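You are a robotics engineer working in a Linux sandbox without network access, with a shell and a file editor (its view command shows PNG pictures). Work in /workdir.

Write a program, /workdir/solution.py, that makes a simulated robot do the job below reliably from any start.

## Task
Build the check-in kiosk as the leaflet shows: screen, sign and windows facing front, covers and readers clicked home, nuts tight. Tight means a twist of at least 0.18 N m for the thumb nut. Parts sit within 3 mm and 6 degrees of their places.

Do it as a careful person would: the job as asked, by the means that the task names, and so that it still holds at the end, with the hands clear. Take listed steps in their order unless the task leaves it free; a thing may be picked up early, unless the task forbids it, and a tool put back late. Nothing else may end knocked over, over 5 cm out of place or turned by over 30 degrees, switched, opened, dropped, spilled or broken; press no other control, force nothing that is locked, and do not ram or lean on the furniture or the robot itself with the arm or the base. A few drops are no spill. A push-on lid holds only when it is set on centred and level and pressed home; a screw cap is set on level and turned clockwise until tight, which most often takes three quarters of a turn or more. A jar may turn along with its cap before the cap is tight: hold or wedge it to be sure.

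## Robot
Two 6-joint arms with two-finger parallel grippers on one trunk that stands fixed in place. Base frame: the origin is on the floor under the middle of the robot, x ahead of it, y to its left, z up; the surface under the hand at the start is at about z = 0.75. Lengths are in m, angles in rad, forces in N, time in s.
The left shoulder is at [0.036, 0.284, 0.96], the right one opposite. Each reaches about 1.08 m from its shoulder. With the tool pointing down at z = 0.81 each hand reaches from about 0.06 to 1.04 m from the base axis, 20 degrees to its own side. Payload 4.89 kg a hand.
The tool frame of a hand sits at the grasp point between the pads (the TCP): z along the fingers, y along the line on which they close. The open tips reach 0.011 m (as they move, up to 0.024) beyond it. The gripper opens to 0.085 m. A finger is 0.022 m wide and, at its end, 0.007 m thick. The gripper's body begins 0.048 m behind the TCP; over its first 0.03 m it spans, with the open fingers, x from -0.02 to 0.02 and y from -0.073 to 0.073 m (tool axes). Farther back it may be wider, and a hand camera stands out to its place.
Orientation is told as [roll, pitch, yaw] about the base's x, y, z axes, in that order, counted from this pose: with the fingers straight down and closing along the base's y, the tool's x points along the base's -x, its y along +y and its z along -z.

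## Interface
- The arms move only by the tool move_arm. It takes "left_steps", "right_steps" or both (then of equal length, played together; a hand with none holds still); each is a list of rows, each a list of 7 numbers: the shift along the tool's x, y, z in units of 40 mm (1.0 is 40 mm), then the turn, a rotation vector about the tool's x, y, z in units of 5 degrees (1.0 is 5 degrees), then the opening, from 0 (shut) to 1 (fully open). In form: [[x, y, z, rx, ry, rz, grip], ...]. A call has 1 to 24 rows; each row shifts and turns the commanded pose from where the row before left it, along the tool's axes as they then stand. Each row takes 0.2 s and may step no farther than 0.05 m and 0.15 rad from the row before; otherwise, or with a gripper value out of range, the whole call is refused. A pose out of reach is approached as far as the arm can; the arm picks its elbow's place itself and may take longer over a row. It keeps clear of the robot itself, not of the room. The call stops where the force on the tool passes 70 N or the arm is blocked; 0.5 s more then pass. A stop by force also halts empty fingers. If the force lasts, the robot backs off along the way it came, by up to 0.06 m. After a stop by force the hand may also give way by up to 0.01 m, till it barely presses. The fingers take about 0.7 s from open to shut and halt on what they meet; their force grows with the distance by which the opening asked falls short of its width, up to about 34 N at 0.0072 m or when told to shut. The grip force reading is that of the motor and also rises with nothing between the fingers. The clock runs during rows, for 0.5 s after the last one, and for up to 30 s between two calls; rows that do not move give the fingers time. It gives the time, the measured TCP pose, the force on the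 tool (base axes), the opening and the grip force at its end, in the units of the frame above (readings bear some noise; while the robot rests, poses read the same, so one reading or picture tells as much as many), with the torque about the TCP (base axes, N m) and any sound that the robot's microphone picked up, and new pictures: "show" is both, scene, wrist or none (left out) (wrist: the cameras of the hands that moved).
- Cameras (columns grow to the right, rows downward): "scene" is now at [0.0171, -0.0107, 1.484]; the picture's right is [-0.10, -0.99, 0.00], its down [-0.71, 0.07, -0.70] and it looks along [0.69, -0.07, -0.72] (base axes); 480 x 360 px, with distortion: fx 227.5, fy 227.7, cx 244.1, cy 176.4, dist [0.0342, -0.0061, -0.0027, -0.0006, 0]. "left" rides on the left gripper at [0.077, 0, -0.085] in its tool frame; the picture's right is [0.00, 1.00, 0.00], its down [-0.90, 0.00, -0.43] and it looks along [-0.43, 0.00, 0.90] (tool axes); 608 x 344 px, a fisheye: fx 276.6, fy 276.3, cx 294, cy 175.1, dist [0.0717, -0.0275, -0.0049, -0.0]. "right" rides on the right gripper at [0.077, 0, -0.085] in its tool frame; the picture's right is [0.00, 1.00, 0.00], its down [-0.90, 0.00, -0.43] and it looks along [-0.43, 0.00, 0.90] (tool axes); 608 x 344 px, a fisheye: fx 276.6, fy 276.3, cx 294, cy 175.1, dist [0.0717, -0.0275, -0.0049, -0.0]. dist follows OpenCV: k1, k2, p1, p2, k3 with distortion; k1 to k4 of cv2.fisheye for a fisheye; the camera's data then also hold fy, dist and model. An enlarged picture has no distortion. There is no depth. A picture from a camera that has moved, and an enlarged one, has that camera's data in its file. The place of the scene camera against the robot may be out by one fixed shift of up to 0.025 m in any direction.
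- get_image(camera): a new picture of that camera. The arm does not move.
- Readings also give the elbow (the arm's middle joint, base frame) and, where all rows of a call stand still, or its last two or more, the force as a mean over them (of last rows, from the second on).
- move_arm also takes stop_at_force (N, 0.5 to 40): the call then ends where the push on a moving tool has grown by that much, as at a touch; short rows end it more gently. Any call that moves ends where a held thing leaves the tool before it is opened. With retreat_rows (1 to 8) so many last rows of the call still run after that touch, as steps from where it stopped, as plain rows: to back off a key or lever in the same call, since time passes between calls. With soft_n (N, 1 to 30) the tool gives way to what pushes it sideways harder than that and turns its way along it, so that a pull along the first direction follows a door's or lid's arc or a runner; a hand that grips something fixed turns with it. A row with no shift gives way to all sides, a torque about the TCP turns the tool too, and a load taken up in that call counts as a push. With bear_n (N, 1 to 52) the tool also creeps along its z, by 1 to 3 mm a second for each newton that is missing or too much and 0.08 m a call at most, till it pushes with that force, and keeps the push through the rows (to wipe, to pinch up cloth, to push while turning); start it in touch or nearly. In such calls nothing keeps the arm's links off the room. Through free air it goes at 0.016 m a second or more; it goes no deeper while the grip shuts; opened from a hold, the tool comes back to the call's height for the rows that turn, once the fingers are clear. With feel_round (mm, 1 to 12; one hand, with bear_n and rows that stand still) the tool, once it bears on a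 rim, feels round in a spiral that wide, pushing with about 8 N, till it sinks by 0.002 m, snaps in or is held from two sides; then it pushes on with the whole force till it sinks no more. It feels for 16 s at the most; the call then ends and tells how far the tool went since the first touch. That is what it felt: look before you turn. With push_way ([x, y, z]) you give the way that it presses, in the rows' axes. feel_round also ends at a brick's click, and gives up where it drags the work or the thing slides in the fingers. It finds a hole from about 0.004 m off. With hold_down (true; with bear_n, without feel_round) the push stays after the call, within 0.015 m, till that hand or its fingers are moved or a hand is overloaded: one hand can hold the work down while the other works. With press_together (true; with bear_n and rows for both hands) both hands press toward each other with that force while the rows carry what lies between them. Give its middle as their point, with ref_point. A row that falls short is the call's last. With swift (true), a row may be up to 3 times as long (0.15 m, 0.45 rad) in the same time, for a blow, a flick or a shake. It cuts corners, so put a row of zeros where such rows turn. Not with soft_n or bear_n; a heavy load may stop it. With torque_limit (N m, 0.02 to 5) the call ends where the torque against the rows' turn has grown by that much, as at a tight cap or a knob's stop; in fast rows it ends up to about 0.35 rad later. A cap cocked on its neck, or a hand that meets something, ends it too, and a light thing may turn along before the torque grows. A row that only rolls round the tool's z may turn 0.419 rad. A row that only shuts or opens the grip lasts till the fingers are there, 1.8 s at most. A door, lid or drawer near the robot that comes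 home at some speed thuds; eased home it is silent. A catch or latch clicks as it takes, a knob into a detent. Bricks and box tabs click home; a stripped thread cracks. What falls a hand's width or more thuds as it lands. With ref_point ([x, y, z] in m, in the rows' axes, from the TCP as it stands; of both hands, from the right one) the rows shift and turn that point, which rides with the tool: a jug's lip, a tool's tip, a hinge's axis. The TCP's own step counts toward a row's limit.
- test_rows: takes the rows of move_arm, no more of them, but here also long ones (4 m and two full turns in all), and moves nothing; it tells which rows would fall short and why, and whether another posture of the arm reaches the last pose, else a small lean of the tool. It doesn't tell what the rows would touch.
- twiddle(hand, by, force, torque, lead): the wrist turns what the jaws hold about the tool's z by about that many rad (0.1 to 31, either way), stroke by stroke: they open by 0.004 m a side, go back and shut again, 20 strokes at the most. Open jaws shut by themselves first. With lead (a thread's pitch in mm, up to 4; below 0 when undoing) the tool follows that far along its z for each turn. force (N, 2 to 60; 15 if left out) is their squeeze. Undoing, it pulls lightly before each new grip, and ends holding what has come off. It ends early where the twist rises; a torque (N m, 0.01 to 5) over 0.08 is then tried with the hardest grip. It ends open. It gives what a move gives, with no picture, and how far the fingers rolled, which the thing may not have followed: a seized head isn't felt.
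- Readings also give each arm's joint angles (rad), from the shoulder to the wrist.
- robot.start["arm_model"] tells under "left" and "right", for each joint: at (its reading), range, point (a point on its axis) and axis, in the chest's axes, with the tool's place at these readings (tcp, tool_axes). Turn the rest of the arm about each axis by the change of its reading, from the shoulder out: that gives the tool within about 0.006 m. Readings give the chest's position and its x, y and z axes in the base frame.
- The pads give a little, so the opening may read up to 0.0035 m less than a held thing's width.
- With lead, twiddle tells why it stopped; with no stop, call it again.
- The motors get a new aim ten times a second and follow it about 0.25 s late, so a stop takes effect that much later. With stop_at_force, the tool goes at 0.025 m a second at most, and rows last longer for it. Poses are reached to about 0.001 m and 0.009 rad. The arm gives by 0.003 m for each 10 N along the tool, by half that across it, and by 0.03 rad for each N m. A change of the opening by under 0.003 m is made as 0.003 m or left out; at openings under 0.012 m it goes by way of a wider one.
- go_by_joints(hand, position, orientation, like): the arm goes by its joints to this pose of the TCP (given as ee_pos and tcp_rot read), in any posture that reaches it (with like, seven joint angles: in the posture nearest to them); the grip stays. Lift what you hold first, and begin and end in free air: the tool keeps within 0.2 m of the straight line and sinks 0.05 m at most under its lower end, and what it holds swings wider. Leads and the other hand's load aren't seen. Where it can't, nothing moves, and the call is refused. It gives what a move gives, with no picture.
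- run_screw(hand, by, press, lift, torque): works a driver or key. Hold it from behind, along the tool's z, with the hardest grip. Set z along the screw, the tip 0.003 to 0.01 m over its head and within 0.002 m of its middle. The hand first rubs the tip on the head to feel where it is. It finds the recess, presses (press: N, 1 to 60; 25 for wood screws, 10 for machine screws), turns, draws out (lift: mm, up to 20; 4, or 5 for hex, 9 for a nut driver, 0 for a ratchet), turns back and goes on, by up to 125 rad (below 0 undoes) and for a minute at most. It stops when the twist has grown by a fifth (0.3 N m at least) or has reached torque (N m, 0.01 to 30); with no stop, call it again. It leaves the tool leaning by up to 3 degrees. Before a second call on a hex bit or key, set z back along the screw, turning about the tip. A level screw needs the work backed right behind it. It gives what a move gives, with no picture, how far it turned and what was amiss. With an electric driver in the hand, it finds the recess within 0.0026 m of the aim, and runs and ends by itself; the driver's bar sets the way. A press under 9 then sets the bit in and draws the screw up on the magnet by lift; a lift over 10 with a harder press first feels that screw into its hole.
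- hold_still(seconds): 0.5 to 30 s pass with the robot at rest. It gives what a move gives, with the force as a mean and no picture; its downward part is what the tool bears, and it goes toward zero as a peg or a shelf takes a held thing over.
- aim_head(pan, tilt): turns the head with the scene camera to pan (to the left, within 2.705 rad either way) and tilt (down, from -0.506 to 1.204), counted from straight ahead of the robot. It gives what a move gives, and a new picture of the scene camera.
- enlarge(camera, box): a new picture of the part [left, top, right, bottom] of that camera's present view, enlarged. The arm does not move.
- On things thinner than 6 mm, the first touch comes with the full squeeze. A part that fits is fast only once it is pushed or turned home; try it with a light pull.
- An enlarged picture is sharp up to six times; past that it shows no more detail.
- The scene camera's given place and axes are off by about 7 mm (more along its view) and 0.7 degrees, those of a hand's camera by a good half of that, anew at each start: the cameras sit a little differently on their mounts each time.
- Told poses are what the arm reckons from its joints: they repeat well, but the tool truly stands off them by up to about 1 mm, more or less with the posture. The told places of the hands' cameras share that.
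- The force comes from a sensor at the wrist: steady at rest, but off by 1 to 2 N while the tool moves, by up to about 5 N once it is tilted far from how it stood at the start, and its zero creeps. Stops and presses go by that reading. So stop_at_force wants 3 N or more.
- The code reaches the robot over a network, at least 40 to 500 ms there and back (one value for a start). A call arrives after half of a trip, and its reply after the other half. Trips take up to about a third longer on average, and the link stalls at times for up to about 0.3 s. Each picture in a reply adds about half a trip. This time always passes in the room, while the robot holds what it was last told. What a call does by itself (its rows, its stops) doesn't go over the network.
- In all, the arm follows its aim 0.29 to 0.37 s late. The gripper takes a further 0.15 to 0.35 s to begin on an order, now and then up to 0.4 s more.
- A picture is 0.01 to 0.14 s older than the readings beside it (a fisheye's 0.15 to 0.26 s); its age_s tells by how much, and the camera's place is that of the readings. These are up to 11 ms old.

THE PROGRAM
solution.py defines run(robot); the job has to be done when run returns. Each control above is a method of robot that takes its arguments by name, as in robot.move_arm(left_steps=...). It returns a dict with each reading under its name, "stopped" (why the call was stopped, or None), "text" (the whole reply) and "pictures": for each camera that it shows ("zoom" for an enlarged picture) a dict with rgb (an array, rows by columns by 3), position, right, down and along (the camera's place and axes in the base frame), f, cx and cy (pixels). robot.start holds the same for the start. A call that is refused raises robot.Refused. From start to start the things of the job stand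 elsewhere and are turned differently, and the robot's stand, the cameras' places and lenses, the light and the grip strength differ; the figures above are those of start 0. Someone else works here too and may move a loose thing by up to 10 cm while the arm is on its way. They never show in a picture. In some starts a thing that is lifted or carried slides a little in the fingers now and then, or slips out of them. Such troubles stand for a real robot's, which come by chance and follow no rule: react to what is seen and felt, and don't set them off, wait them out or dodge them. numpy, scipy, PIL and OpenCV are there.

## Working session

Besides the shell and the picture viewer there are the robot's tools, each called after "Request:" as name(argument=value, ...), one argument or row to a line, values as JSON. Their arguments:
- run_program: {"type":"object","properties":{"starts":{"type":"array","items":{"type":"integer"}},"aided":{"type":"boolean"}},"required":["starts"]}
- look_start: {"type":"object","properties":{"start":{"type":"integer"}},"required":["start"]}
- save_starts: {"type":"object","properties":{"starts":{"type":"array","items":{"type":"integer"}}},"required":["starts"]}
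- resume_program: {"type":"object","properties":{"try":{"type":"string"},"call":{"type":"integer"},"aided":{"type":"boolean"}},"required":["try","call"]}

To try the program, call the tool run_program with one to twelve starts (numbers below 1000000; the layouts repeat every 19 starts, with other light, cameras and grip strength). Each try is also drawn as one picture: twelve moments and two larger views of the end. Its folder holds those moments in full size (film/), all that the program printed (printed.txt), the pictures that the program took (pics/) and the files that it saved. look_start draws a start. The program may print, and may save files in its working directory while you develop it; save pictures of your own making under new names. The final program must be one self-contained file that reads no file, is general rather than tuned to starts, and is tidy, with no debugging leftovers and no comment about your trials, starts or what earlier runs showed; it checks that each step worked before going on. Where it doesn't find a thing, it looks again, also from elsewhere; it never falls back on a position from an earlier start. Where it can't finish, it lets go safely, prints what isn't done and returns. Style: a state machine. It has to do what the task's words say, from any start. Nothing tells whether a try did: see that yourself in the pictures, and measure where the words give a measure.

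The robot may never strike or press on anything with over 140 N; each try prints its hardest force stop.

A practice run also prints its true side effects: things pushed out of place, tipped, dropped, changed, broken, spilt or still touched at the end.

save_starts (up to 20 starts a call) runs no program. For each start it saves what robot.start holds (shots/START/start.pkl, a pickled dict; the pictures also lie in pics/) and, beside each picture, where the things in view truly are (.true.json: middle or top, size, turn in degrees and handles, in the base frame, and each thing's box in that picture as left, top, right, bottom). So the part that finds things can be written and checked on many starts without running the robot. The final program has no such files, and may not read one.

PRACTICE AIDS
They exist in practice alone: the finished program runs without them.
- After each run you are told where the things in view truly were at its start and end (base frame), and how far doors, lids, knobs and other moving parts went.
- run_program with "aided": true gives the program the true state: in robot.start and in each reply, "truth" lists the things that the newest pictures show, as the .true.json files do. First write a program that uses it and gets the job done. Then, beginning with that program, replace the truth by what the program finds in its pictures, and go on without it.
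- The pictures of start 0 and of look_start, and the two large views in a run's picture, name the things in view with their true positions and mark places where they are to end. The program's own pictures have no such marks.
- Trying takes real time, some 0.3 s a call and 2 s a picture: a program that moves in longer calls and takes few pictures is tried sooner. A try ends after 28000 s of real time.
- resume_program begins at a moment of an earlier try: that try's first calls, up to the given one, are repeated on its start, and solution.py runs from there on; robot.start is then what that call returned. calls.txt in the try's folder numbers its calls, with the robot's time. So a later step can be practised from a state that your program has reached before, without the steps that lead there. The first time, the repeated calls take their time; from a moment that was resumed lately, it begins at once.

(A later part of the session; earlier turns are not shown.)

```bash
cd /workdir && wc -l src/*.py && cat src/a_geom.py
```

```text
  242 src/a_geom.py
  202 src/b_models.py
  364 src/c_vision.py
  162 src/d_arm.py
   90 src/e_bench.py
  216 src/f_plan.py
 1276 total
"""Builds the check-in kiosk from its leaflet.

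The parts are found and followed by fitting their edge models to enlarged hand-camera
pictures. A planner picks a grasp that is free at both ends of each move, and lays a part
down in between where it has to be turned over. A state machine takes each part through
look, grasp, carry, fit and check.
"""
import functools
import itertools

import cv2
import numpy as np
from scipy.spatial.transform import Rotation

# ---------------------------------------------------------------- geometry

X, Y, Z = np.eye(3)
MM = 1e-3
TABLE = 0.75
BOARD = 0.009
FINGERS_DOWN = np.diag([-1.0, 1.0, -1.0])
inv = np.linalg.inv
norm = np.linalg.norm


def rot(vector):
    return Rotation.from_rotvec(vector).as_matrix()


def rotvec(matrix):
    return Rotation.from_matrix(matrix).as_rotvec()


def unit(v):
    v = np.asarray(v, float)
    return v / np.maximum(norm(v, axis=-1, keepdims=True), 1e-12)


def pose(place=(0, 0, 0), axes=np.eye(3)):
    T = np.eye(4)
    T[:3, :3], T[:3, 3] = axes, place
    return T


def turned(axis, degrees):
    return pose(axes=rot(axis * np.radians(degrees)))


def shifted(T, by):
    return pose(T[:3, 3] + by, T[:3, :3])


def apply(T, points):
    return np.asarray(points, float) @ T[:3, :3].T + T[:3, 3]


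def heading(T):
    return np.arctan2(T[1, 0], T[0, 0])


def angle(a, b):
    return np.arctan2(norm(np.cross(a, b)), a @ b)


def swing(a, b):
    """Rotation vector of the shortest turn from direction a to direction b."""
    return unit(np.cross(a, b)) * angle(a, b)


def gap(A, B):
    """Distance and angle between two poses."""
    return norm(A[:3, 3] - B[:3, 3]), norm(rotvec(A[:3, :3].T @ B[:3, :3]))


class Boxes:
    """A set of oriented boxes."""

    def __init__(self, mid=(), half=(), axes=None):
        self.mid = np.reshape(mid, (-1, 3)).astype(float)
        self.half = np.reshape(half, (-1, 3)).astype(float)
        self.axes = np.tile(np.eye(3), (len(self.mid), 1, 1)) if axes is None else axes

    def __len__(self):
        return len(self.mid)

    def __getitem__(self, which):
        return Boxes(self.mid[which], self.half[which], self.axes[which].reshape(-1, 3, 3))

    def __add__(self, other):
        return Boxes(np.r_[self.mid, other.mid], np.r_[self.half, other.half],
                     np.r_[self.axes, other.axes])

    def at(self, T):
        return Boxes(apply(T, self.mid), self.half, T[:3, :3] @ self.axes)

    def corners(self):
        signs = np.array(list(itertools.product((-1, 1), repeat=3)))
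        reach = np.einsum("bij,bcj->bci", self.axes, self.half[:, None] * signs)
        return (self.mid[:, None] + reach).reshape(-1, 3)

    def depth(self, points):
        """How far each point lies inside each box (below zero: outside)."""
        local = np.einsum("bji,pbj->pbi", self.axes, points[:, None] - self.mid)
        return (self.half - np.abs(local)).min(2)

    def hide(self, points, eye):
        """For each point and box, whether the box lies between the point and the eye."""
        start = np.einsum("bji,bj->bi", self.axes, eye - self.mid)
        ray = ((points - eye) @ self.axes).transpose(1, 0, 2)
        ray[np.abs(ray) < 1e-9] = 1e-9
        half = self.half - 0.4 * MM
        a, b = (-half - start) / ray, (half - start) / ray
        enter, leave = np.minimum(a, b).max(2), np.maximum(a, b).min(2)
        return (enter < leave) & (enter < 1) & (leave > 0)

    def clearance(self, other, far=0.03):
        """Smallest gap to the other boxes by separating axes (below zero: they overlap)."""
        apart = other.mid[None] - self.mid[:, None]
        span, other_span = (np.einsum("bij,bj->bi", np.abs(s.axes), s.half) for s in (self, other))
        i, j = np.nonzero((np.abs(apart) - span[:, None] - other_span).max(2) < far)
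        if not len(i):
            return far
        A, B = self.axes[i].transpose(0, 2, 1), other.axes[j].transpose(0, 2, 1)
        ways = np.concatenate([A, B, np.cross(A[:, :, None], B[:, None]).reshape(-1, 9, 3)], 1)
        length = norm(ways, axis=2)
        gaps = (np.abs(ways @ apart[i, j][..., None])
                - np.abs(ways @ self.axes[i]) @ self.half[i][..., None]
                - np.abs(ways @ other.axes[j]) @ other.half[j][..., None])[..., 0]
        gaps = np.where(length > 0.01, gaps / np.maximum(length, 0.01), -1.0)
        return min(far, gaps.max(1).min())


class Shape:
    """A thing's solids and the edges that a camera sees of it, written in millimetres.

    Each edge sample holds the centre of its rounding, its direction, the normals of the two
    faces that meet there, the rounding's radius and the solid that it belongs to.
    """

    def __init__(self, spacing=4.0):
        self.spacing = spacing
        self.solids = Boxes()
        self.samples = np.zeros((0, 14))

    def _add(self, centre, along, first, second, radius):
        centre = np.atleast_2d(centre)
        columns = [np.broadcast_to(v, centre.shape) for v in (centre * MM, along, first, second)]
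        extra = np.tile([radius * MM, len(self.solids) - 1], (len(centre), 1))
        self.samples = np.r_[self.samples, np.hstack(columns + [extra])]

    def _spread(self, length):
        count = max(2, round(length / self.spacing))
        return ((np.arange(count) + 0.5) / count - 0.5)[:, None] * (length - min(2, length / 3))

    def _solid(self, wide, deep, z, at):
        half = np.array([wide, deep, z[1] - z[0]]) / 2
        mid = np.array([*at, (z[0] + z[1]) / 2])
        self.solids += Boxes(mid * MM, half * MM)
        return mid, half

    def block(self, wide, deep, z, at=(0, 0), bevel=0.6):
        mid, half = self._solid(wide, deep, z, at)
        for k, a, b in itertools.product(range(3), (-1, 1), (-1, 1)):
            first, second = a * np.eye(3)[k - 1], b * np.eye(3)[k - 2]
            centre = mid + (first + second) * (half - bevel)
            along = np.eye(3)[k]
            self._add(centre + self._spread(2 * half[k]) * along, along, first, second, bevel)
        return self

    def rod(self, across, z, at=(0, 0), bevel=0.0):
        mid, half = self._solid(across, across, z, at)
        for way in (Z, -Z):
            self._add(mid + self._spread(2 * half[2]) * Z, way, 0 * Z, 0 * Z, across / 2)
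            out = self._spokes(across)
            centre = mid + way * (half[2] - bevel) + out * (across / 2 - bevel)
            self._add(centre, np.cross(Z, out), way, out, bevel)
        return self

    def _spokes(self, across):
        count = max(12, round(np.pi * across / self.spacing))
        turn = np.arange(count) * 2 * np.pi / count
        return np.c_[np.cos(turn), np.sin(turn), 0 * turn]

    def square(self, wide, deep, at, facing=Z):
        """A window, or the rim of a hole, on the last solid."""
        across = np.cross(facing, X)
        for way, other, length, width in ((X, across, wide, deep), (across, X, deep, wide)):
            for side in (-0.5, 0.5):
                centre = at + side * width * other + self._spread(length) * way
                self._add(centre, way, facing, facing, 0)
        return self

    def circle(self, across, at, facing=Z):
        out = self._spokes(across)
        self._add(at + out * across / 2, np.cross(Z, out), facing, facing, 0)
        return self

    def join(self, other, T):
        """Takes in another shape at that pose."""
        samples = other.samples[::max(round(self.spacing / other.spacing), 1)].copy()
        samples[:, :12] = (samples[:, :12].reshape(-1, 3) @ T[:3, :3].T).reshape(-1, 12)
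        samples[:, :3] += T[:3, 3]
        samples[:, 13] += len(self.solids)
        self.samples = np.r_[self.samples, samples]
        self.solids += other.solids.at(T)
        return self

    def done(self):
        """Drops the edges that are buried in, or flush with, another solid."""
        centre, _, first, second, radius, owner = self._columns()
        others = np.arange(len(self.solids)) != owner[:, None]
        corner = centre + (first + second) * radius[:, None]
        covered = [((self.solids.depth(corner + (a * first + b * second) * 0.1 * MM) > 0)
                    & others).any(1) for a, b in ((1, 1), (1, -1), (-1, 1))]
        free = (covered[0] == (covered[1] | covered[2])) & ~(covered[1] & covered[2])
        self.samples = self.samples[free]
        corners = self.solids.corners()
        self.low, self.high = corners.min(0), corners.max(0)
        self.mid, self.size = (self.low + self.high) / 2, self.high - self.low
        return self

    def _columns(self):
        s = self.samples
        return s[:, 0:3], s[:, 3:6], s[:, 6:9], s[:, 9:12], s[:, 12], s[:, 13].astype(int)

    def outline(self, eye):
        """Points and directions of the edges seen from the eye, all in the thing's own frame."""
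        centre, along, first, second, radius, owner = self._columns()
        view = unit(eye - centre)
        a, b = (first * view).sum(1), (second * view).sum(1)
        bulge = first + second
        side = unit(np.cross(along, view))
        side[(side * bulge).sum(1) < 0] *= -1
        points = centre + radius[:, None] * np.where(((a > 0) & (b > 0))[:, None], unit(bulge), side)
        seen = ((np.maximum(a, b) > 0.2) | ~bulge.any(1)) & (np.abs((along * view).sum(1)) < 0.96)
        index = np.flatnonzero(seen)
        if len(self.solids) > 1:
            probe = points[index] + bulge[index] * radius[index, None] * 0.4
            hidden = self.solids.hide(probe, eye)
            hidden[np.arange(len(index)), owner[index]] = False
            index = index[~hidden.any(1)]
        return points[index], along[index], index
```

```bash
cd /workdir && cat src/b_models.py
```

```text
# ---------------------------------------------------------------- the things of the job

BOX_TURNS = sorted(np.round(Rotation.create_group("O").as_matrix()), key=lambda R: -np.trace(R) - 9 * R[2, 2])
HALF_TURN = [rot(Z * k * np.pi) for k in range(2)]
QUARTER_TURNS = [rot(Z * k * np.pi / 2) for k in range(4)]
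ROUND = [rot(Z * k * np.pi / 6) for k in range(12)]


def either_way_up(turns):
    return turns + [turn @ rot(X * np.pi) for turn in turns]


class Kind:
    """One sort of thing (lengths in mm).

    colour: its top's tint against the base plate, and how far that may be off.
    same: the turns that change nothing about it.
    face: the print, window or hole (middle, normal, width, height) that tells which way it faces.
    grips: where the pads may close on it, as (height, axis, width).
    """

    def __init__(self, name, shape, colour, same=(np.eye(3),), face=None, grips=()):
        self.name, self.shape, self.face, self.grips = name, shape.done(), face, grips
        self.colour = np.array(colour)
        self.round = len(same) >= len(ROUND)
        self.same = np.array([self.turn(R) for R in same])
        self.alike = []
        for R in BOX_TURNS:
            same_size = np.allclose(np.abs(R) @ shape.size, shape.size, atol=2.5 * MM)
            known = any(np.allclose(A[:3, :3] @ S, R) for A in self.alike for S in same)
            tellable = R[2, 2] > -0.5 or (face is not None and face[1][2] != 0)
            if same_size and tellable and not known:
                self.alike.append(self.turn(R))

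    def turn(self, R):
        return pose(self.shape.mid - R @ self.shape.mid, R)

    def likeness(self, tints):
        return np.exp(-(((tints - self.colour[0]) / self.colour[1]) ** 2).sum(-1) / 8).astype(np.float32)

    def resting(self, R, height=TABLE):
        """Its pose at this orientation, with its middle over the origin and its foot at that height."""
        middle = R @ self.shape.mid
        foot = (self.shape.solids.corners() @ R[2]).min()
        return pose((-middle[0], -middle[1], height - foot), R)

    def rests(self):
        """The orientations in which it stands or lies on a level top, upright first."""
        found = []
        for R in BOX_TURNS:
            on_end = abs(R[2, 0]) > 0.5 and self.shape.size[0] > 0.1 - MM
            known = any(np.allclose(R[2] @ S[:3, :3], A[2]) for A in found for S in self.same)
            if not on_end and not known:
                found.append(R)
        return found

    def steady(self, R):
        """Whether it stays put when it is set down this way."""
        corners = apply(self.resting(R, 0), self.shape.solids.corners())
        foot = corners[corners[:, 2] < 0.5 * MM]
        rolls = self.round and abs(R[2, 2]) < 0.5
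        return not rolls and np.ptp(foot[:, :2], axis=0).min() > 0.15 * corners[:, 2].max()

    def stances(self, any_side):
        """The poses to look for: on the table, on a board, or propped on a board's edge."""
        small = self.shape.size.max() < 0.07
        leans = [rot(rot(Z * k * np.pi / 3) @ X * 0.3) for k in range(6 * small)]
        poses = []
        for R in self.rests()[:None if any_side else 1]:
            poses += [self.resting(R, TABLE + height) for height in (0, BOARD / 2, BOARD, 0.014)]
            poses += [self.resting(lean @ R) for lean in leans]
        return poses


def base_shape():
    shape = Shape(5).block(260, 200, (0, 14), bevel=1.5).block(199.6, 37.8, (14, 26), (0, 68.2), 0.8)
    for x, wide in ((-70, 51.1), (0, 63.1), (70, 51.1)):
        shape.square(wide, 29.1, (x, 68.2, 25))
    for x in (-92, 92):
        shape.block(32.2, 30.3, (14, 42), (x, 0), 0.8).square(24.3, 22.3, (x, 0, 41))
    shape.block(43.7, 43.7, (14, 18.7), (-94, -66)).rod(10, (18.7, 45), (-94, -66), 0.8)
    shape.block(28.4, 21.4, (14, 25), (-22, -66), 1).square(12.4, 5.3, (-22, -66, 24))
    shape.block(23.4, 23.4, (14, 25), (42, -66), 1).square(9.3, 9.3, (42, -66, 24))
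    return shape.block(30.8, 30.8, (14, 24), (96, -66), 0.8).square(22.8, 22.8, (96, -66, 23))


def post_shape():
    shape = Shape(3).block(24, 22, (0, 28)).block(10.2, 10.8, (28, 150), bevel=0.1)
    for y in (-8.1, 8.1):
        shape.block(23.6, 5.4, (28, 150), (0, y), 0.2)
    return shape.rod(6, (150, 172), bevel=0.8)


def rail_shape():
    shape = Shape(3).block(216, 24, (0, 12), bevel=0.1).circle(7.9, (-92, 0, 12)).circle(7.9, (92, 0, 12))
    return shape.block(108, 14.4, (12, 21), bevel=1).square(100.5, 6.4, (0, 0, 20))


def ring_shape(across, hole, high):
    return Shape(2).rod(across, (0, high)).circle(hole, (0, 0, high)).circle(hole, (0, 0, 0), -Z)


def reader_shape(peg, body, window):
    shape = Shape(2).block(*peg, (0, 10), bevel=0.1).block(*body[:2], (10, 10 + body[2]), bevel=2)
    return shape.square(*window[:2], (0, -body[1] / 2, window[2]), -Y)


def board_shape(*racks):
    shape = Shape(8).block(238, 298, (0, 9), bevel=1)
    for at, wide, deep, high in racks:
        shape.block(wide, deep, (9, 9 + high), at, 1.5)
    return shape


def leaflet_shape():
    shape = Shape(10).block(420, 4, (0, 302))
    for z in (51, 139):
        shape.square(402, 88, (0, -2, z), -Y)
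    return shape


GREY = ((0.03, -0.03, 0.3), (0.07, 0.1, 9.0))
WHITE = ((0.03, -0.05, 0.42), (0.06, 0.08, 0.3))
BLACK = ((0.03, -0.02, -0.42), (0.07, 0.08, 0.3))
WOOD = ((0.17, -0.27, 0.03), (0.1, 0.15, 0.4))
TEAL = ((-0.52, -0.03, -0.1), (0.2, 0.1, 0.4))
GREEN = ((-0.53, -0.44, -0.22), (0.2, 0.15, 0.4))
RED = ((0.7, -0.07, -0.18), (0.25, 0.12, 0.4))
ORANGE = ((0.55, -0.48, 0.03), (0.18, 0.2, 0.4))
BLUE = ((-0.23, 0.46, -0.15), (0.15, 0.2, 0.4))

BASE = Kind("base", base_shape(), ((0, 0, 0), (0.2, 0.25, 1)))
LEAFLET = Kind("leaflet", leaflet_shape(), GREY)
PACK = Kind("power pack", Shape(2).block(62, 28, (0, 30)), GREEN, either_way_up(HALF_TURN),
            grips=((15, Y, 28), (15, Z, 30), (15, X, 62)))
BLOCK = Kind("ballast block", Shape(2).block(50, 28, (0, 30)), GREY, either_way_up(HALF_TURN),
             grips=((15, Y, 28), (15, Z, 30), (15, X, 50)))
COVER = Kind("ballast cover", Shape(3).block(207, 45, (0, 36)), WHITE, HALF_TURN,
             grips=((18, Y, 45), (18, Z, 36)))
POST = Kind("post", post_shape(), GREY, HALF_TURN, grips=((124, Y, 21.6), (75, Y, 21.6), (75, X, 23.6)))
SILL = Kind("sill", Shape(3).block(146, 20, (0, 16), bevel=1).block(172, 9, (0, 16), bevel=1), BLACK,
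            either_way_up(HALF_TURN), grips=((8, Y, 20), (8, Z, 16)))
TABLET = Kind("tablet", Shape(3).block(172, 9, (0, 105), bevel=1), BLACK,
              face=((0, -4.5, 38.5), -Y, 82, 25), grips=((82, Y, 9),))
RAIL = Kind("rail", rail_shape(), WHITE, HALF_TURN, grips=((6, Y, 24),))
SIGN = Kind("sign", Shape(3).block(100, 6, (0, 46)), TEAL,
            face=((0, -3, 35.5), -Y, 74, 11), grips=((31, Y, 6),))
NUT = Kind("thumb nut", ring_shape(27.6, 6.5, 15), BLACK, either_way_up(ROUND),
           grips=((7.5, Y, 27.4), (7.5, Z, 15)))
HOLDER = Kind("stylus holder", Shape(2).block(22, 22, (0, 40)).square(11, 11, (0, 0, 38)), WHITE,
              QUARTER_TURNS, face=((0, 0, 38.5), Z, 11, 11), grips=((24, Y, 22),))
ROLL = Kind("label roll", ring_shape(38, 12, 28), WHITE, either_way_up(ROUND),
            grips=((14, Y, 38), (14, Z, 28)))
STYLUS = Kind("stylus", Shape(3).rod(9, (0, 95), bevel=1), RED, either_way_up(ROUND), grips=((72, Y, 9),))
ORANGE_READER = Kind("orange reader", reader_shape((8.6, 8.6), (28.3, 28.3, 42), (20, 15, 32)), ORANGE,
                     face=((0, -14, 32), -Y, 20, 15), grips=((31, X, 28), (31, Y, 28)))
BLUE_READER = Kind("blue reader", reader_shape((12, 5), (44, 24, 36), (34, 17, 30.3)), BLUE,
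                   face=((0, -12, 30.3), -Y, 34, 17), grips=((28, X, 44), (28, Y, 24)))
PRINTER_COVER = Kind("printer cover", Shape(2).block(51, 51, (0, 40)).square(34, 5.3, (0, -25.5, 18.3), -Y),
                     TEAL, face=((0, -25.5, 18.3), -Y, 34, 5.3), grips=((22, X, 51), (22, Y, 51)))

# Each parts board, a part that comes in one of its racks, and where that rack is.
BOARDS = (
    (Kind("frame board", board_shape(((0, 60), 114, 18, 12), ((0, 125), 188, 22, 16),
                                     ((-96, 60), 38, 36, 20), ((96, 60), 38, 36, 20)), WOOD), SIGN, (0, 60)),
    (Kind("small parts board", board_shape(((-82, 35), 31, 23, 13), ((-74, 113), 22, 22, 30),
                                           ((76, 112), 27, 27, 13)), WOOD), BLUE_READER, (-82, 35)),
)
LOOSE_KINDS = (POST, TABLET, SIGN, COVER, RAIL, SILL, PRINTER_COVER, BLUE_READER, STYLUS, PACK,
               ORANGE_READER, ROLL, NUT, HOLDER, BLOCK)


class Place:
    """Where a part belongs on the base (mm), how deep it goes in, and how hard it is pushed home (N)."""

    def __init__(self, kind, at, depth, push, clicks=False):
        self.kind, self.pose, self.depth = kind, pose(np.multiply(at, MM)), depth * MM
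        self.push, self.clicks = push, clicks


LEAFLET_STEPS = (
    Place(PACK, (0, 68.2, 14), 12, 8),
    Place(BLOCK, (-70, 68.2, 14), 12, 8),
    Place(BLOCK, (70, 68.2, 14), 12, 8),
    Place(COVER, (0, 68.2, 14), 30, 34, clicks=True),
    Place(POST, (-92, 0, 14), 28, 20),
    Place(POST, (92, 0, 14), 28, 20),
    Place(SILL, (0, 0, 42), 122, 8),
    Place(TABLET, (0, 0, 58), 106, 8),
    Place(RAIL, (0, 0, 164), 22, 10),
    Place(NUT, (-92, 0, 176), 10, 4),
    Place(NUT, (92, 0, 176), 10, 4),
    Place(SIGN, (0, 0, 176), 9, 10),
    Place(HOLDER, (96, -66, 14), 10, 10),
    Place(ROLL, (-94, -66, 18.7), 26, 5),
    Place(ORANGE_READER, (42, -66, 15), 10, 34, clicks=True),
    Place(BLUE_READER, (-22, -66, 15), 10, 34, clicks=True),
    Place(PRINTER_COVER, (-94, -66, 14), 33, 34, clicks=True),
    Place(STYLUS, (96, -66, 17), 37, 4),
)
```

```bash
cd /workdir && cat src/c_vision.py
```

```text
# ---------------------------------------------------------------- edge fitting

CAMERA = pose([0.077, 0, -0.085], np.array([[0, -0.9018, -0.4322], [1, 0, 0], [0, -0.4322, 0.9018]]))
FAINT = 0.04
PRINTED = 0.17


def sample(image, u, v):
    return cv2.remap(image, u.astype(np.float32), v.astype(np.float32), cv2.INTER_LINEAR,
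                     borderMode=cv2.BORDER_REPLICATE)


def line_map(image, faint):
    """Each pixel's edge as a vector at twice its angle, at most 1 long."""
    gx, gy = (cv2.Sobel(image, -1, dx, 1 - dx, scale=0.25) for dx in (1, 0))
    xx, yy, xy = (cv2.transform(a * b, np.ones((1, 3))) for a, b in ((gx, gx), (gy, gy), (gx, gy)))
    return cv2.merge([yy - xx, -2 * xy]) / (xx + yy + faint ** 2)[..., None]


class Camera:
    """A hand camera's place on the tool, and how the base plate's colour looks to it."""

    def __init__(self):
        self.mount = CAMERA.copy()
        self.plate = np.log([150.0, 150.0, 150.0])


class View:
    """An enlarged picture, with where it was taken from and what stood in front of it."""

    def __init__(self, picture, tool, camera, fingers):
        self.rgb = np.ascontiguousarray(picture["rgb"], np.uint8)
        self.f, self.centre = picture["f"], np.array([picture["cx"], picture["cy"]]) - 0.5
        self.tool, self.camera, self.fingers = tool, camera, fingers
        self.size = np.array(self.rgb.shape[1::-1])
        self._soft = {}
        self.clear = np.ones(self.rgb.shape[:2], np.float32)
        for corners in fingers.corners().reshape(-1, 8, 3):
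            pixels, depth = self.project(corners)
            if depth.min() > 0.01:
                cv2.fillConvexPoly(self.clear, cv2.convexHull(pixels.astype(np.int32)), 0)

    @property
    def pose(self):
        return self.tool @ self.camera.mount

    def soft(self, blur):
        """The picture's logarithm, blurred by about so many pixels."""
        level = int(np.clip(np.round(np.log2(max(blur, 0.1) / 0.8)), 0, 3))
        if level not in self._soft:
            image = np.log(self.rgb.astype(np.float32) + 30)
            self._soft[level] = cv2.GaussianBlur(image, (0, 0), 0.8 * 2 ** level)
        return self._soft[level]

    def forget(self):
        self._soft = {}

    def project(self, points):
        T = self.pose
        local = (points - T[:3, 3]) @ T[:3, :3]
        depth = np.maximum(local[..., 2], 1e-3)
        return self.f * local[..., :2] / depth[..., None] + self.centre, depth

    def shows(self, points, others=None):
        pixels, _ = self.project(points)
        seen = ((pixels > 4) & (pixels < self.size - 5)).all(1)
        blockers = self.fingers if others is None else self.fingers + others
        if len(blockers) and seen.any():
            seen[seen] = ~blockers.hide(points[seen], self.pose[:3, 3]).any(1)
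        return seen

    def colours(self, points):
        pixels, _ = self.project(points)
        return sample(self.soft(0.8), pixels[:, :1], pixels[:, 1:])[:, 0]

    def trace(self, points, along, reach):
        """Looks across each model edge for the picture's edge.

        Gives the edge's normal in the picture, the found edge's place along that normal, and
        its strength from 0 to 1.
        """
        pixels, depth = self.project(points)
        way = unit(self.project(points + along * MM)[0] - pixels)
        normal = way[:, ::-1] * (1, -1)
        step = max(reach * self.f / np.median(depth) / 9, 0.6)
        ticks = np.arange(-11, 12)
        stretch = max(step, min(3.0, 0.6 * MM * self.f / np.median(depth)), 1.2)
        grid = (pixels[:, None, None] + normal[:, None, None] * (ticks * step)[:, None, None]
                + way[:, None, None] * (np.arange(-2, 3) * stretch)[:, None])
        grid = grid.reshape(len(points), -1, 2)
        patch = sample(self.soft(0.8 * step), grid[..., 0], grid[..., 1]).reshape(-1, len(ticks), 5, 3)
        slope = patch[:, 2:] - patch[:, :-2]
        mean = slope.mean(2)
        slant = norm(slope[:, :, 3:].mean(2) - slope[:, :, :2].mean(2), axis=2)
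        rise = norm(mean, axis=2)
        peak = (rise[:, 1:-1] >= rise[:, :-2]) & (rise[:, 1:-1] > rise[:, 2:])
        clean = np.maximum(rise - 0.5 * slant, 0)[:, 1:-1] ** 2
        strength = peak * clean / (clean + FAINT ** 2)
        nearness = np.exp(-0.5 * (ticks[2:-2] / 6.0) ** 2)
        best = (strength * (0.15 + rise[:, 1:-1]) ** 0.5 * nearness).argmax(1)
        rows = np.arange(len(points))
        a, b, c = (rise[rows, best + k] for k in range(3))
        offset = ticks[2:-2][best] + np.clip(0.5 * (a - c) / np.minimum(a - 2 * b + c, -1e-9), -1, 1)
        return normal, (normal * pixels).sum(1) + offset * step, strength[rows, best]

    def misses(self, points, normal, found):
        """How far, in metres, the found edges lie off the points, and which way that is."""
        pixels, depth = self.project(points)
        flat = (pixels - self.centre) / self.f
        way = np.c_[normal, -(normal * flat).sum(1)] @ self.pose[:3, :3].T
        return (found - (normal * pixels).sum(1)) * depth / self.f, way


def match(shape, T, view, reach, others=None):
    """The shape's edges at pose T paired with the edges of one view."""
    points, along, index = shape.outline(apply(inv(T), view.pose[:3, 3]))
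    seen = view.shows(apply(T, points), others)
    if seen.sum() < 3:
        return None
    points, along = points[seen], along[seen]
    return (points, *view.trace(apply(T, points), along @ T[:3, :3].T, reach), index[seen])


def matches(shape, T, views, reach, others=None):
    pairs = ((view, match(shape, T, view, reach, others)) for view in views)
    return [(view, *pair) for view, pair in pairs if pair is not None]


def agreement(shape, T, views, others=None):
    """The share of the shape's visible edges that the views bear out, and how many are visible."""
    hits = []
    for view, points, normal, found, strength, _ in matches(shape, T, views, 1.2 * MM, others):
        points = apply(T, points)
        slack = 0.4 * MM + 0.7 * view.project(points)[1] / view.f
        hits.append(strength * np.exp(-0.5 * (view.misses(points, normal, found)[0] / slack) ** 2))
    hits = np.concatenate(hits + [[]])
    return hits.sum() / (len(hits) + 5), len(hits)


def around(T, middle, axes, spans, steps):
    """Poses near T: shifted along two axes and turned about a third (mm and degrees)."""
    ticks = [np.arange(-(span // step), span // step + 1) * step for span, step in zip(spans, steps)]
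    shifts = (ticks[0][:, None, None] * axes[0] + ticks[1][:, None] * axes[1]).reshape(-1, 3) * MM
    poses = np.array([pose(middle) @ turned(axes[2], turn) @ pose(-middle) @ T for turn in ticks[2]])
    poses = np.repeat(poses[:, None], len(shifts), 1)
    poses[..., :3, 3] += shifts
    return poses.reshape(-1, 4, 4)


def hunt(shape, poses, views, blur, others=None):
    """The one of these poses whose edges the views, blurred by so many mm, bear out best."""
    T, votes = poses[len(poses) // 2], np.zeros(len(poses))
    for view in views:
        points, along, _ = shape.outline(apply(inv(T), view.pose[:3, 3]))
        seen = np.flatnonzero(view.shows(apply(T, points), others))
        if len(seen) < 3:
            continue
        seen = seen[::len(seen) // 150 + 1]
        ends = np.r_[points[seen], points[seen] + along[seen] * MM]
        pixels, depth = view.project(ends @ poses[:, :3, :3].transpose(0, 2, 1) + poses[:, None, :3, 3])
        pixels, ahead = np.split(pixels, 2, 1)
        u, v = np.moveaxis(unit(ahead - pixels), 2, 0)
        sigma = max(blur * MM * view.f / np.median(depth), 0.8)
        lines = line_map(cv2.GaussianBlur(view.soft(0.8), (0, 0), sigma), FAINT / sigma)
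        lines = sample(lines * view.clear[..., None], pixels[..., 0], pixels[..., 1])
        votes += (lines[..., 0] * (u * u - v * v) + lines[..., 1] * 2 * u * v).sum(1)
    return poses[votes.argmax()]


def belief(spread, axes=np.eye(3)):
    """The weight of knowing a pose within so many mm along, and degrees about, the axes."""
    frame = np.kron(np.eye(2), axes)
    return frame @ np.diag(np.multiply(spread, [MM] * 3 + [np.pi / 180] * 3) ** -2.0) @ frame.T


FREE = belief((20, 20, 20, 20, 20, 20))
LEVEL = belief((20, 20, 20, 0.05, 0.05, 20))
ON_TOP = belief((20, 20, 0.05, 0.02, 0.02, 20))


def solve(shape, T, pairs, reach, first, weight, camera=None):
    """Moves T, and the camera on its mount if one is given, to close the gaps between paired edges."""
    for _ in range(3):
        middle = apply(T, shape.mid)
        drift = np.r_[middle - apply(first, shape.mid), rotvec(T[:3, :3] @ first[:3, :3].T)]
        H, g = np.eye(12) * 1e4, np.r_[-weight @ drift, np.zeros(6)]
        H[:6, :6] = weight
        for view, points, normal, found, strength, _ in pairs:
            points, eye = apply(T, points), view.pose
            miss, way = view.misses(points, normal, found)
            J = np.c_[way, np.cross(points - middle, way), np.zeros((len(way), 6))]
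            if camera is not None:
                J[:, 6:] = -np.c_[way @ eye[:3, :3], np.cross(points - eye[:3, 3], way) @ eye[:3, :3]]
            noise = 0.1 * MM + 0.3 * norm(middle - eye[:3, 3]) / view.f
            trust = strength / (1 + (miss / (0.3 * reach)) ** 2) ** 2 * shape.spacing / 15 / noise ** 2
            H += J.T @ (J * trust[:, None])
            g += J.T @ (trust * miss)
        step = np.linalg.solve(H, g)
        T = pose(middle + step[:3], rot(step[3:6])) @ pose(-middle) @ T
        if camera is not None:
            camera.mount = camera.mount @ pose(step[6:9], rot(step[9:]))
    return T


def fit(shape, T, views, reaches, others=None, weight=FREE, first=None, camera=None):
    """The pose near T that lays the shape's edges on those found within each reach (mm) in turn."""
    first = T if first is None else first
    for reach in np.multiply(reaches, MM):
        T = solve(shape, T, matches(shape, T, views, reach, others), reach, first, weight, camera)
    return T


def calibrate(camera, views, T):
    """Finds how a camera truly sits on its hand from views of the base; gives the base's pose."""
    shape, pairs = BASE.shape, []
    for view in views:
        ray = unit(T[:3, 3] - view.pose[:3, 3])
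        poses = [around(shifted(T, ray * far * MM), T[:3, 3], (X, Y, Z), (22, 22, 2), (2, 2, 1))
                 for far in (-16, -8, 0, 8, 16)]
        seen = hunt(shape, np.concatenate(poses), [view], 0.8)
        pairs += matches(shape, fit(shape, seen, [view], (3, 2, 2, 1.5)), [view], 1.5 * MM)
    for reach in (0.1, 0.02, 0.005):
        T = solve(shape, T, pairs, reach, T, LEVEL, camera)
    T = fit(shape, T, views, (2, 1.5, 1, 1), weight=LEVEL, camera=camera)
    plate = apply(T, np.mgrid[-60:61:10, -35:36:10, 14:15].reshape(3, -1).T * MM)
    camera.plate = np.median(np.concatenate([view.colours(plate) for view in views]), 0)
    return T


def tint(logs):
    """Red over green, blue over green, and brightness."""
    return np.stack([logs[..., 0] - logs[..., 1], logs[..., 2] - logs[..., 1], logs.mean(-1)], -1)


def top_tint(kind, T, views, others):
    """The colour of the side that is uppermost."""
    solid = kind.shape.solids[[kind.shape.solids.half.prod(1).argmax()]].at(T)
    up = np.abs(solid.axes[0, 2]).argmax()
    grid = np.insert(np.mgrid[-0.7:0.7:5j, -0.7:0.7:5j].reshape(2, -1).T, up, np.sign(solid.axes[0, 2, up]), 1)
    points = solid.mid + (grid * solid.half) @ solid.axes[0].T
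    seen = [(view, points[view.shows(points, others)]) for view in views]
    colours = [view.colours(points) - view.camera.plate for view, points in seen if len(points)]
    return np.median(tint(np.concatenate(colours)), 0) if colours else kind.colour[0]


def print_contrast(kind, T, views, others):
    """How much the place where the print should be stands out from its surround; None if unseen."""
    middle, normal, wide, high = kind.face
    grid = np.mgrid[-0.5:0.5:11j, -0.5:0.5:11j].reshape(2, -1).T
    rim = grid[np.abs(grid).max(1) == 0.5]
    flat = np.r_[grid * (wide - 2, high - 2), rim * (wide + 4, high + 4)]
    points = apply(T, (middle + flat @ [X, np.cross(normal, X)]) * MM)
    values, weights = [], []
    for view in views:
        square_on = unit(view.pose[:3, 3] - points.mean(0)) @ T[:3, :3] @ normal
        if square_on > 0.3 and view.shows(points, others).mean() > 0.9:
            inside, outside = np.split(view.colours(points), [len(grid)])
            values.append(norm(inside.mean(0) - np.median(outside, 0)))
            weights.append(square_on ** 2)
    return np.average(values, weights=weights) if values else None


# ---------------------------------------------------------------- searching the table

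class Relief:
    """The edges and colours that several views agree on, level by level above the table."""

    CELL, STEP, WAYS, MARGIN = 2 * MM, 3 * MM, 12, 0.25

    def __init__(self, views, low, high):
        self.views, self.low = views, np.array(low)
        self.cells = np.ceil((np.array(high) - low) / self.CELL).astype(int)
        self.pad = round(self.MARGIN / self.CELL)
        self.levels = {}

    def level(self, k):
        if k not in self.levels:
            total = np.zeros((*self.cells[::-1], 6), np.float32)
            for view in self.views:
                self._lay(view, TABLE + k * self.STEP, total)
            count = total[..., 5] + 0.3
            turn = np.arange(self.WAYS) * 2 * np.pi / self.WAYS
            edges = [(total[..., 0] * np.cos(t) + total[..., 1] * np.sin(t)) / count for t in turn]
            edges = [np.pad(np.clip(e * 8 + 0.5, 0, 7).astype(np.uint8), self.pad).ravel() for e in edges]
            self.levels[k] = edges, tint(total[..., 2:5] / (count[..., None] - 0.299))
        return self.levels[k]

    def _lay(self, view, height, total):
        eye, fine = view.pose, self.CELL / 2
        corners = np.array([(0, 0), (1, 0), (0, 1), (1, 1)]) * view.size
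        rays = np.c_[(corners - view.centre) / view.f, np.ones(4)] @ eye[:3, :3].T
        ground = eye[:2, 3] + rays[:, :2] * (eye[2, 3] - height) / np.maximum(-rays[:, 2:], 0.2)
        first = np.clip((ground.min(0) - self.low) // self.CELL, 0, self.cells).astype(int)
        last = np.clip((ground.max(0) - self.low) // self.CELL, 0, self.cells).astype(int)
        if (last - first).min() < 2 or eye[2, 3] < height + 0.08:
            return
        origin = np.r_[self.low + first * self.CELL - fine / 2, height]
        lens = np.array([[view.f, 0, view.centre[0]], [0, view.f, view.centre[1]], [0, 0, 1]])
        plane = lens @ eye[:3, :3].T @ np.c_[X * fine, Y * fine, origin - eye[:3, 3]]
        size, flags = tuple(last - first), cv2.INTER_LINEAR | cv2.WARP_INVERSE_MAP
        flat = cv2.warpPerspective(view.soft(0.8), plane, tuple(2 * (last - first)), flags=flags,
                                   borderMode=cv2.BORDER_REPLICATE)
        lines = line_map(flat, 1.5 * FAINT)
        lines, flat = (cv2.resize(v, size, interpolation=cv2.INTER_AREA) for v in (lines, flat))
        clear = cv2.warpPerspective(view.clear, plane @ np.diag([2, 2, 1]), size, flags=flags)
        layer = np.dstack([lines, flat - view.camera.plate.astype(np.float32), np.ones_like(clear)])
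        total[first[1]:last[1], first[0]:last[0]] += layer * clear[..., None]

    def search(self, kind, poses, count, yaws=None):
        """The likeliest places for a thing that rests in one of these poses, turned any way."""
        shape, wide = kind.shape, self.cells[0] + 2 * self.pad
        length = self.cells[1] * wide
        best = np.zeros(self.cells[::-1], np.float32)
        which = np.zeros((*self.cells[::-1], 2), np.int16)
        for n, T in enumerate(poses):
            points, along, _ = shape.outline(apply(inv(T), 3 * Z))
            points, along = apply(T, points), along @ T[:3, :3].T
            chosen = np.flatnonzero(np.abs(along[:, 2]) < 0.6)
            chosen = chosen[np.linspace(0, len(chosen) - 1, 36).round().astype(int)]
            points, along = points[chosen], along[chosen]
            levels = [self.level(k) for k in np.round((points[:, 2] - TABLE) / self.STEP).astype(int)]
            spins = sum(np.allclose(S[:3, :3] @ T[2, :3], T[2, :3]) for S in kind.same)
            step = np.degrees(3 * MM / norm(points[:, :2], axis=1).max())
            top, top_yaw = np.zeros(length, np.uint8), np.zeros(length, np.int16)
            for yaw in yaws or range(0, 360 // spins, max(round(step), 1)):
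                cells = np.round(apply(turned(Z, yaw), points)[:, :2] / self.CELL).astype(int)
                starts = (cells[:, 1] + self.pad) * wide + cells[:, 0]
                ways = (np.arctan2(along[:, 1], along[:, 0]) + np.radians(yaw)) / np.pi * self.WAYS
                votes = np.zeros(length, np.uint8)
                for (edges, _), way, start in zip(levels, ways.round().astype(int) % self.WAYS, starts):
                    votes += edges[way][start:start + length]
                np.putmask(top_yaw, votes > top, yaw)
                np.maximum(top, votes, out=top)
            top, top_yaw = (v.reshape(-1, wide)[:, self.pad:-self.pad] for v in (top, top_yaw))
            patch = int(np.clip(0.7 * np.ptp(points[:, :2], axis=0).min() / self.CELL, 2, 12))
            tints = levels[np.argsort(points[:, 2])[18]][1]
            score = top * (0.4 + 0.6 * cv2.blur(kind.likeness(tints), (patch, patch)))
            better = score > best
            best[better], which[better, 0], which[better, 1] = score[better], n, top_yaw[better]
        found = []
        for _ in range(count):
            row, column = np.unravel_index(best.argmax(), best.shape)
            n, yaw = which[row, column]
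            place = self.low + np.array([column, row]) * self.CELL
            found.append((best[row, column], shifted(turned(Z, yaw) @ poses[n], np.r_[place, 0])))
            cv2.circle(best, (int(column), int(row)), 7, 0, -1)
        return found


def examine(kind, T, views, others, reaches=(5, 4, 3, 2, 1.5)):
    """Fits a thing near T whichever way it faces; gives how well it is borne out, and its pose."""
    shape, best = kind.shape, (-1, 0, T)
    views = [view for view in views if view.shows(apply(T, shape.mid[None]))[0] or shape.size.max() > 0.1]
    T = fit(shape, T, views, reaches, others)
    for turn in kind.alike:
        guess = fit(shape, T @ turn, views, (2, 1.5, 1.2), others)
        score = agreement(shape, guess, views, others)[0]
        contrast = kind.face and print_contrast(kind, guess, views, others)
        printed = 0 if contrast is None else 2 * np.clip(contrast - PRINTED, -0.1, 0.15)
        best = max(best, (score + printed, score, guess), key=lambda entry: entry[0])
    _, score, T = best
    return score * (0.4 + 0.6 * kind.likeness(top_tint(kind, T, views, others))), T
```

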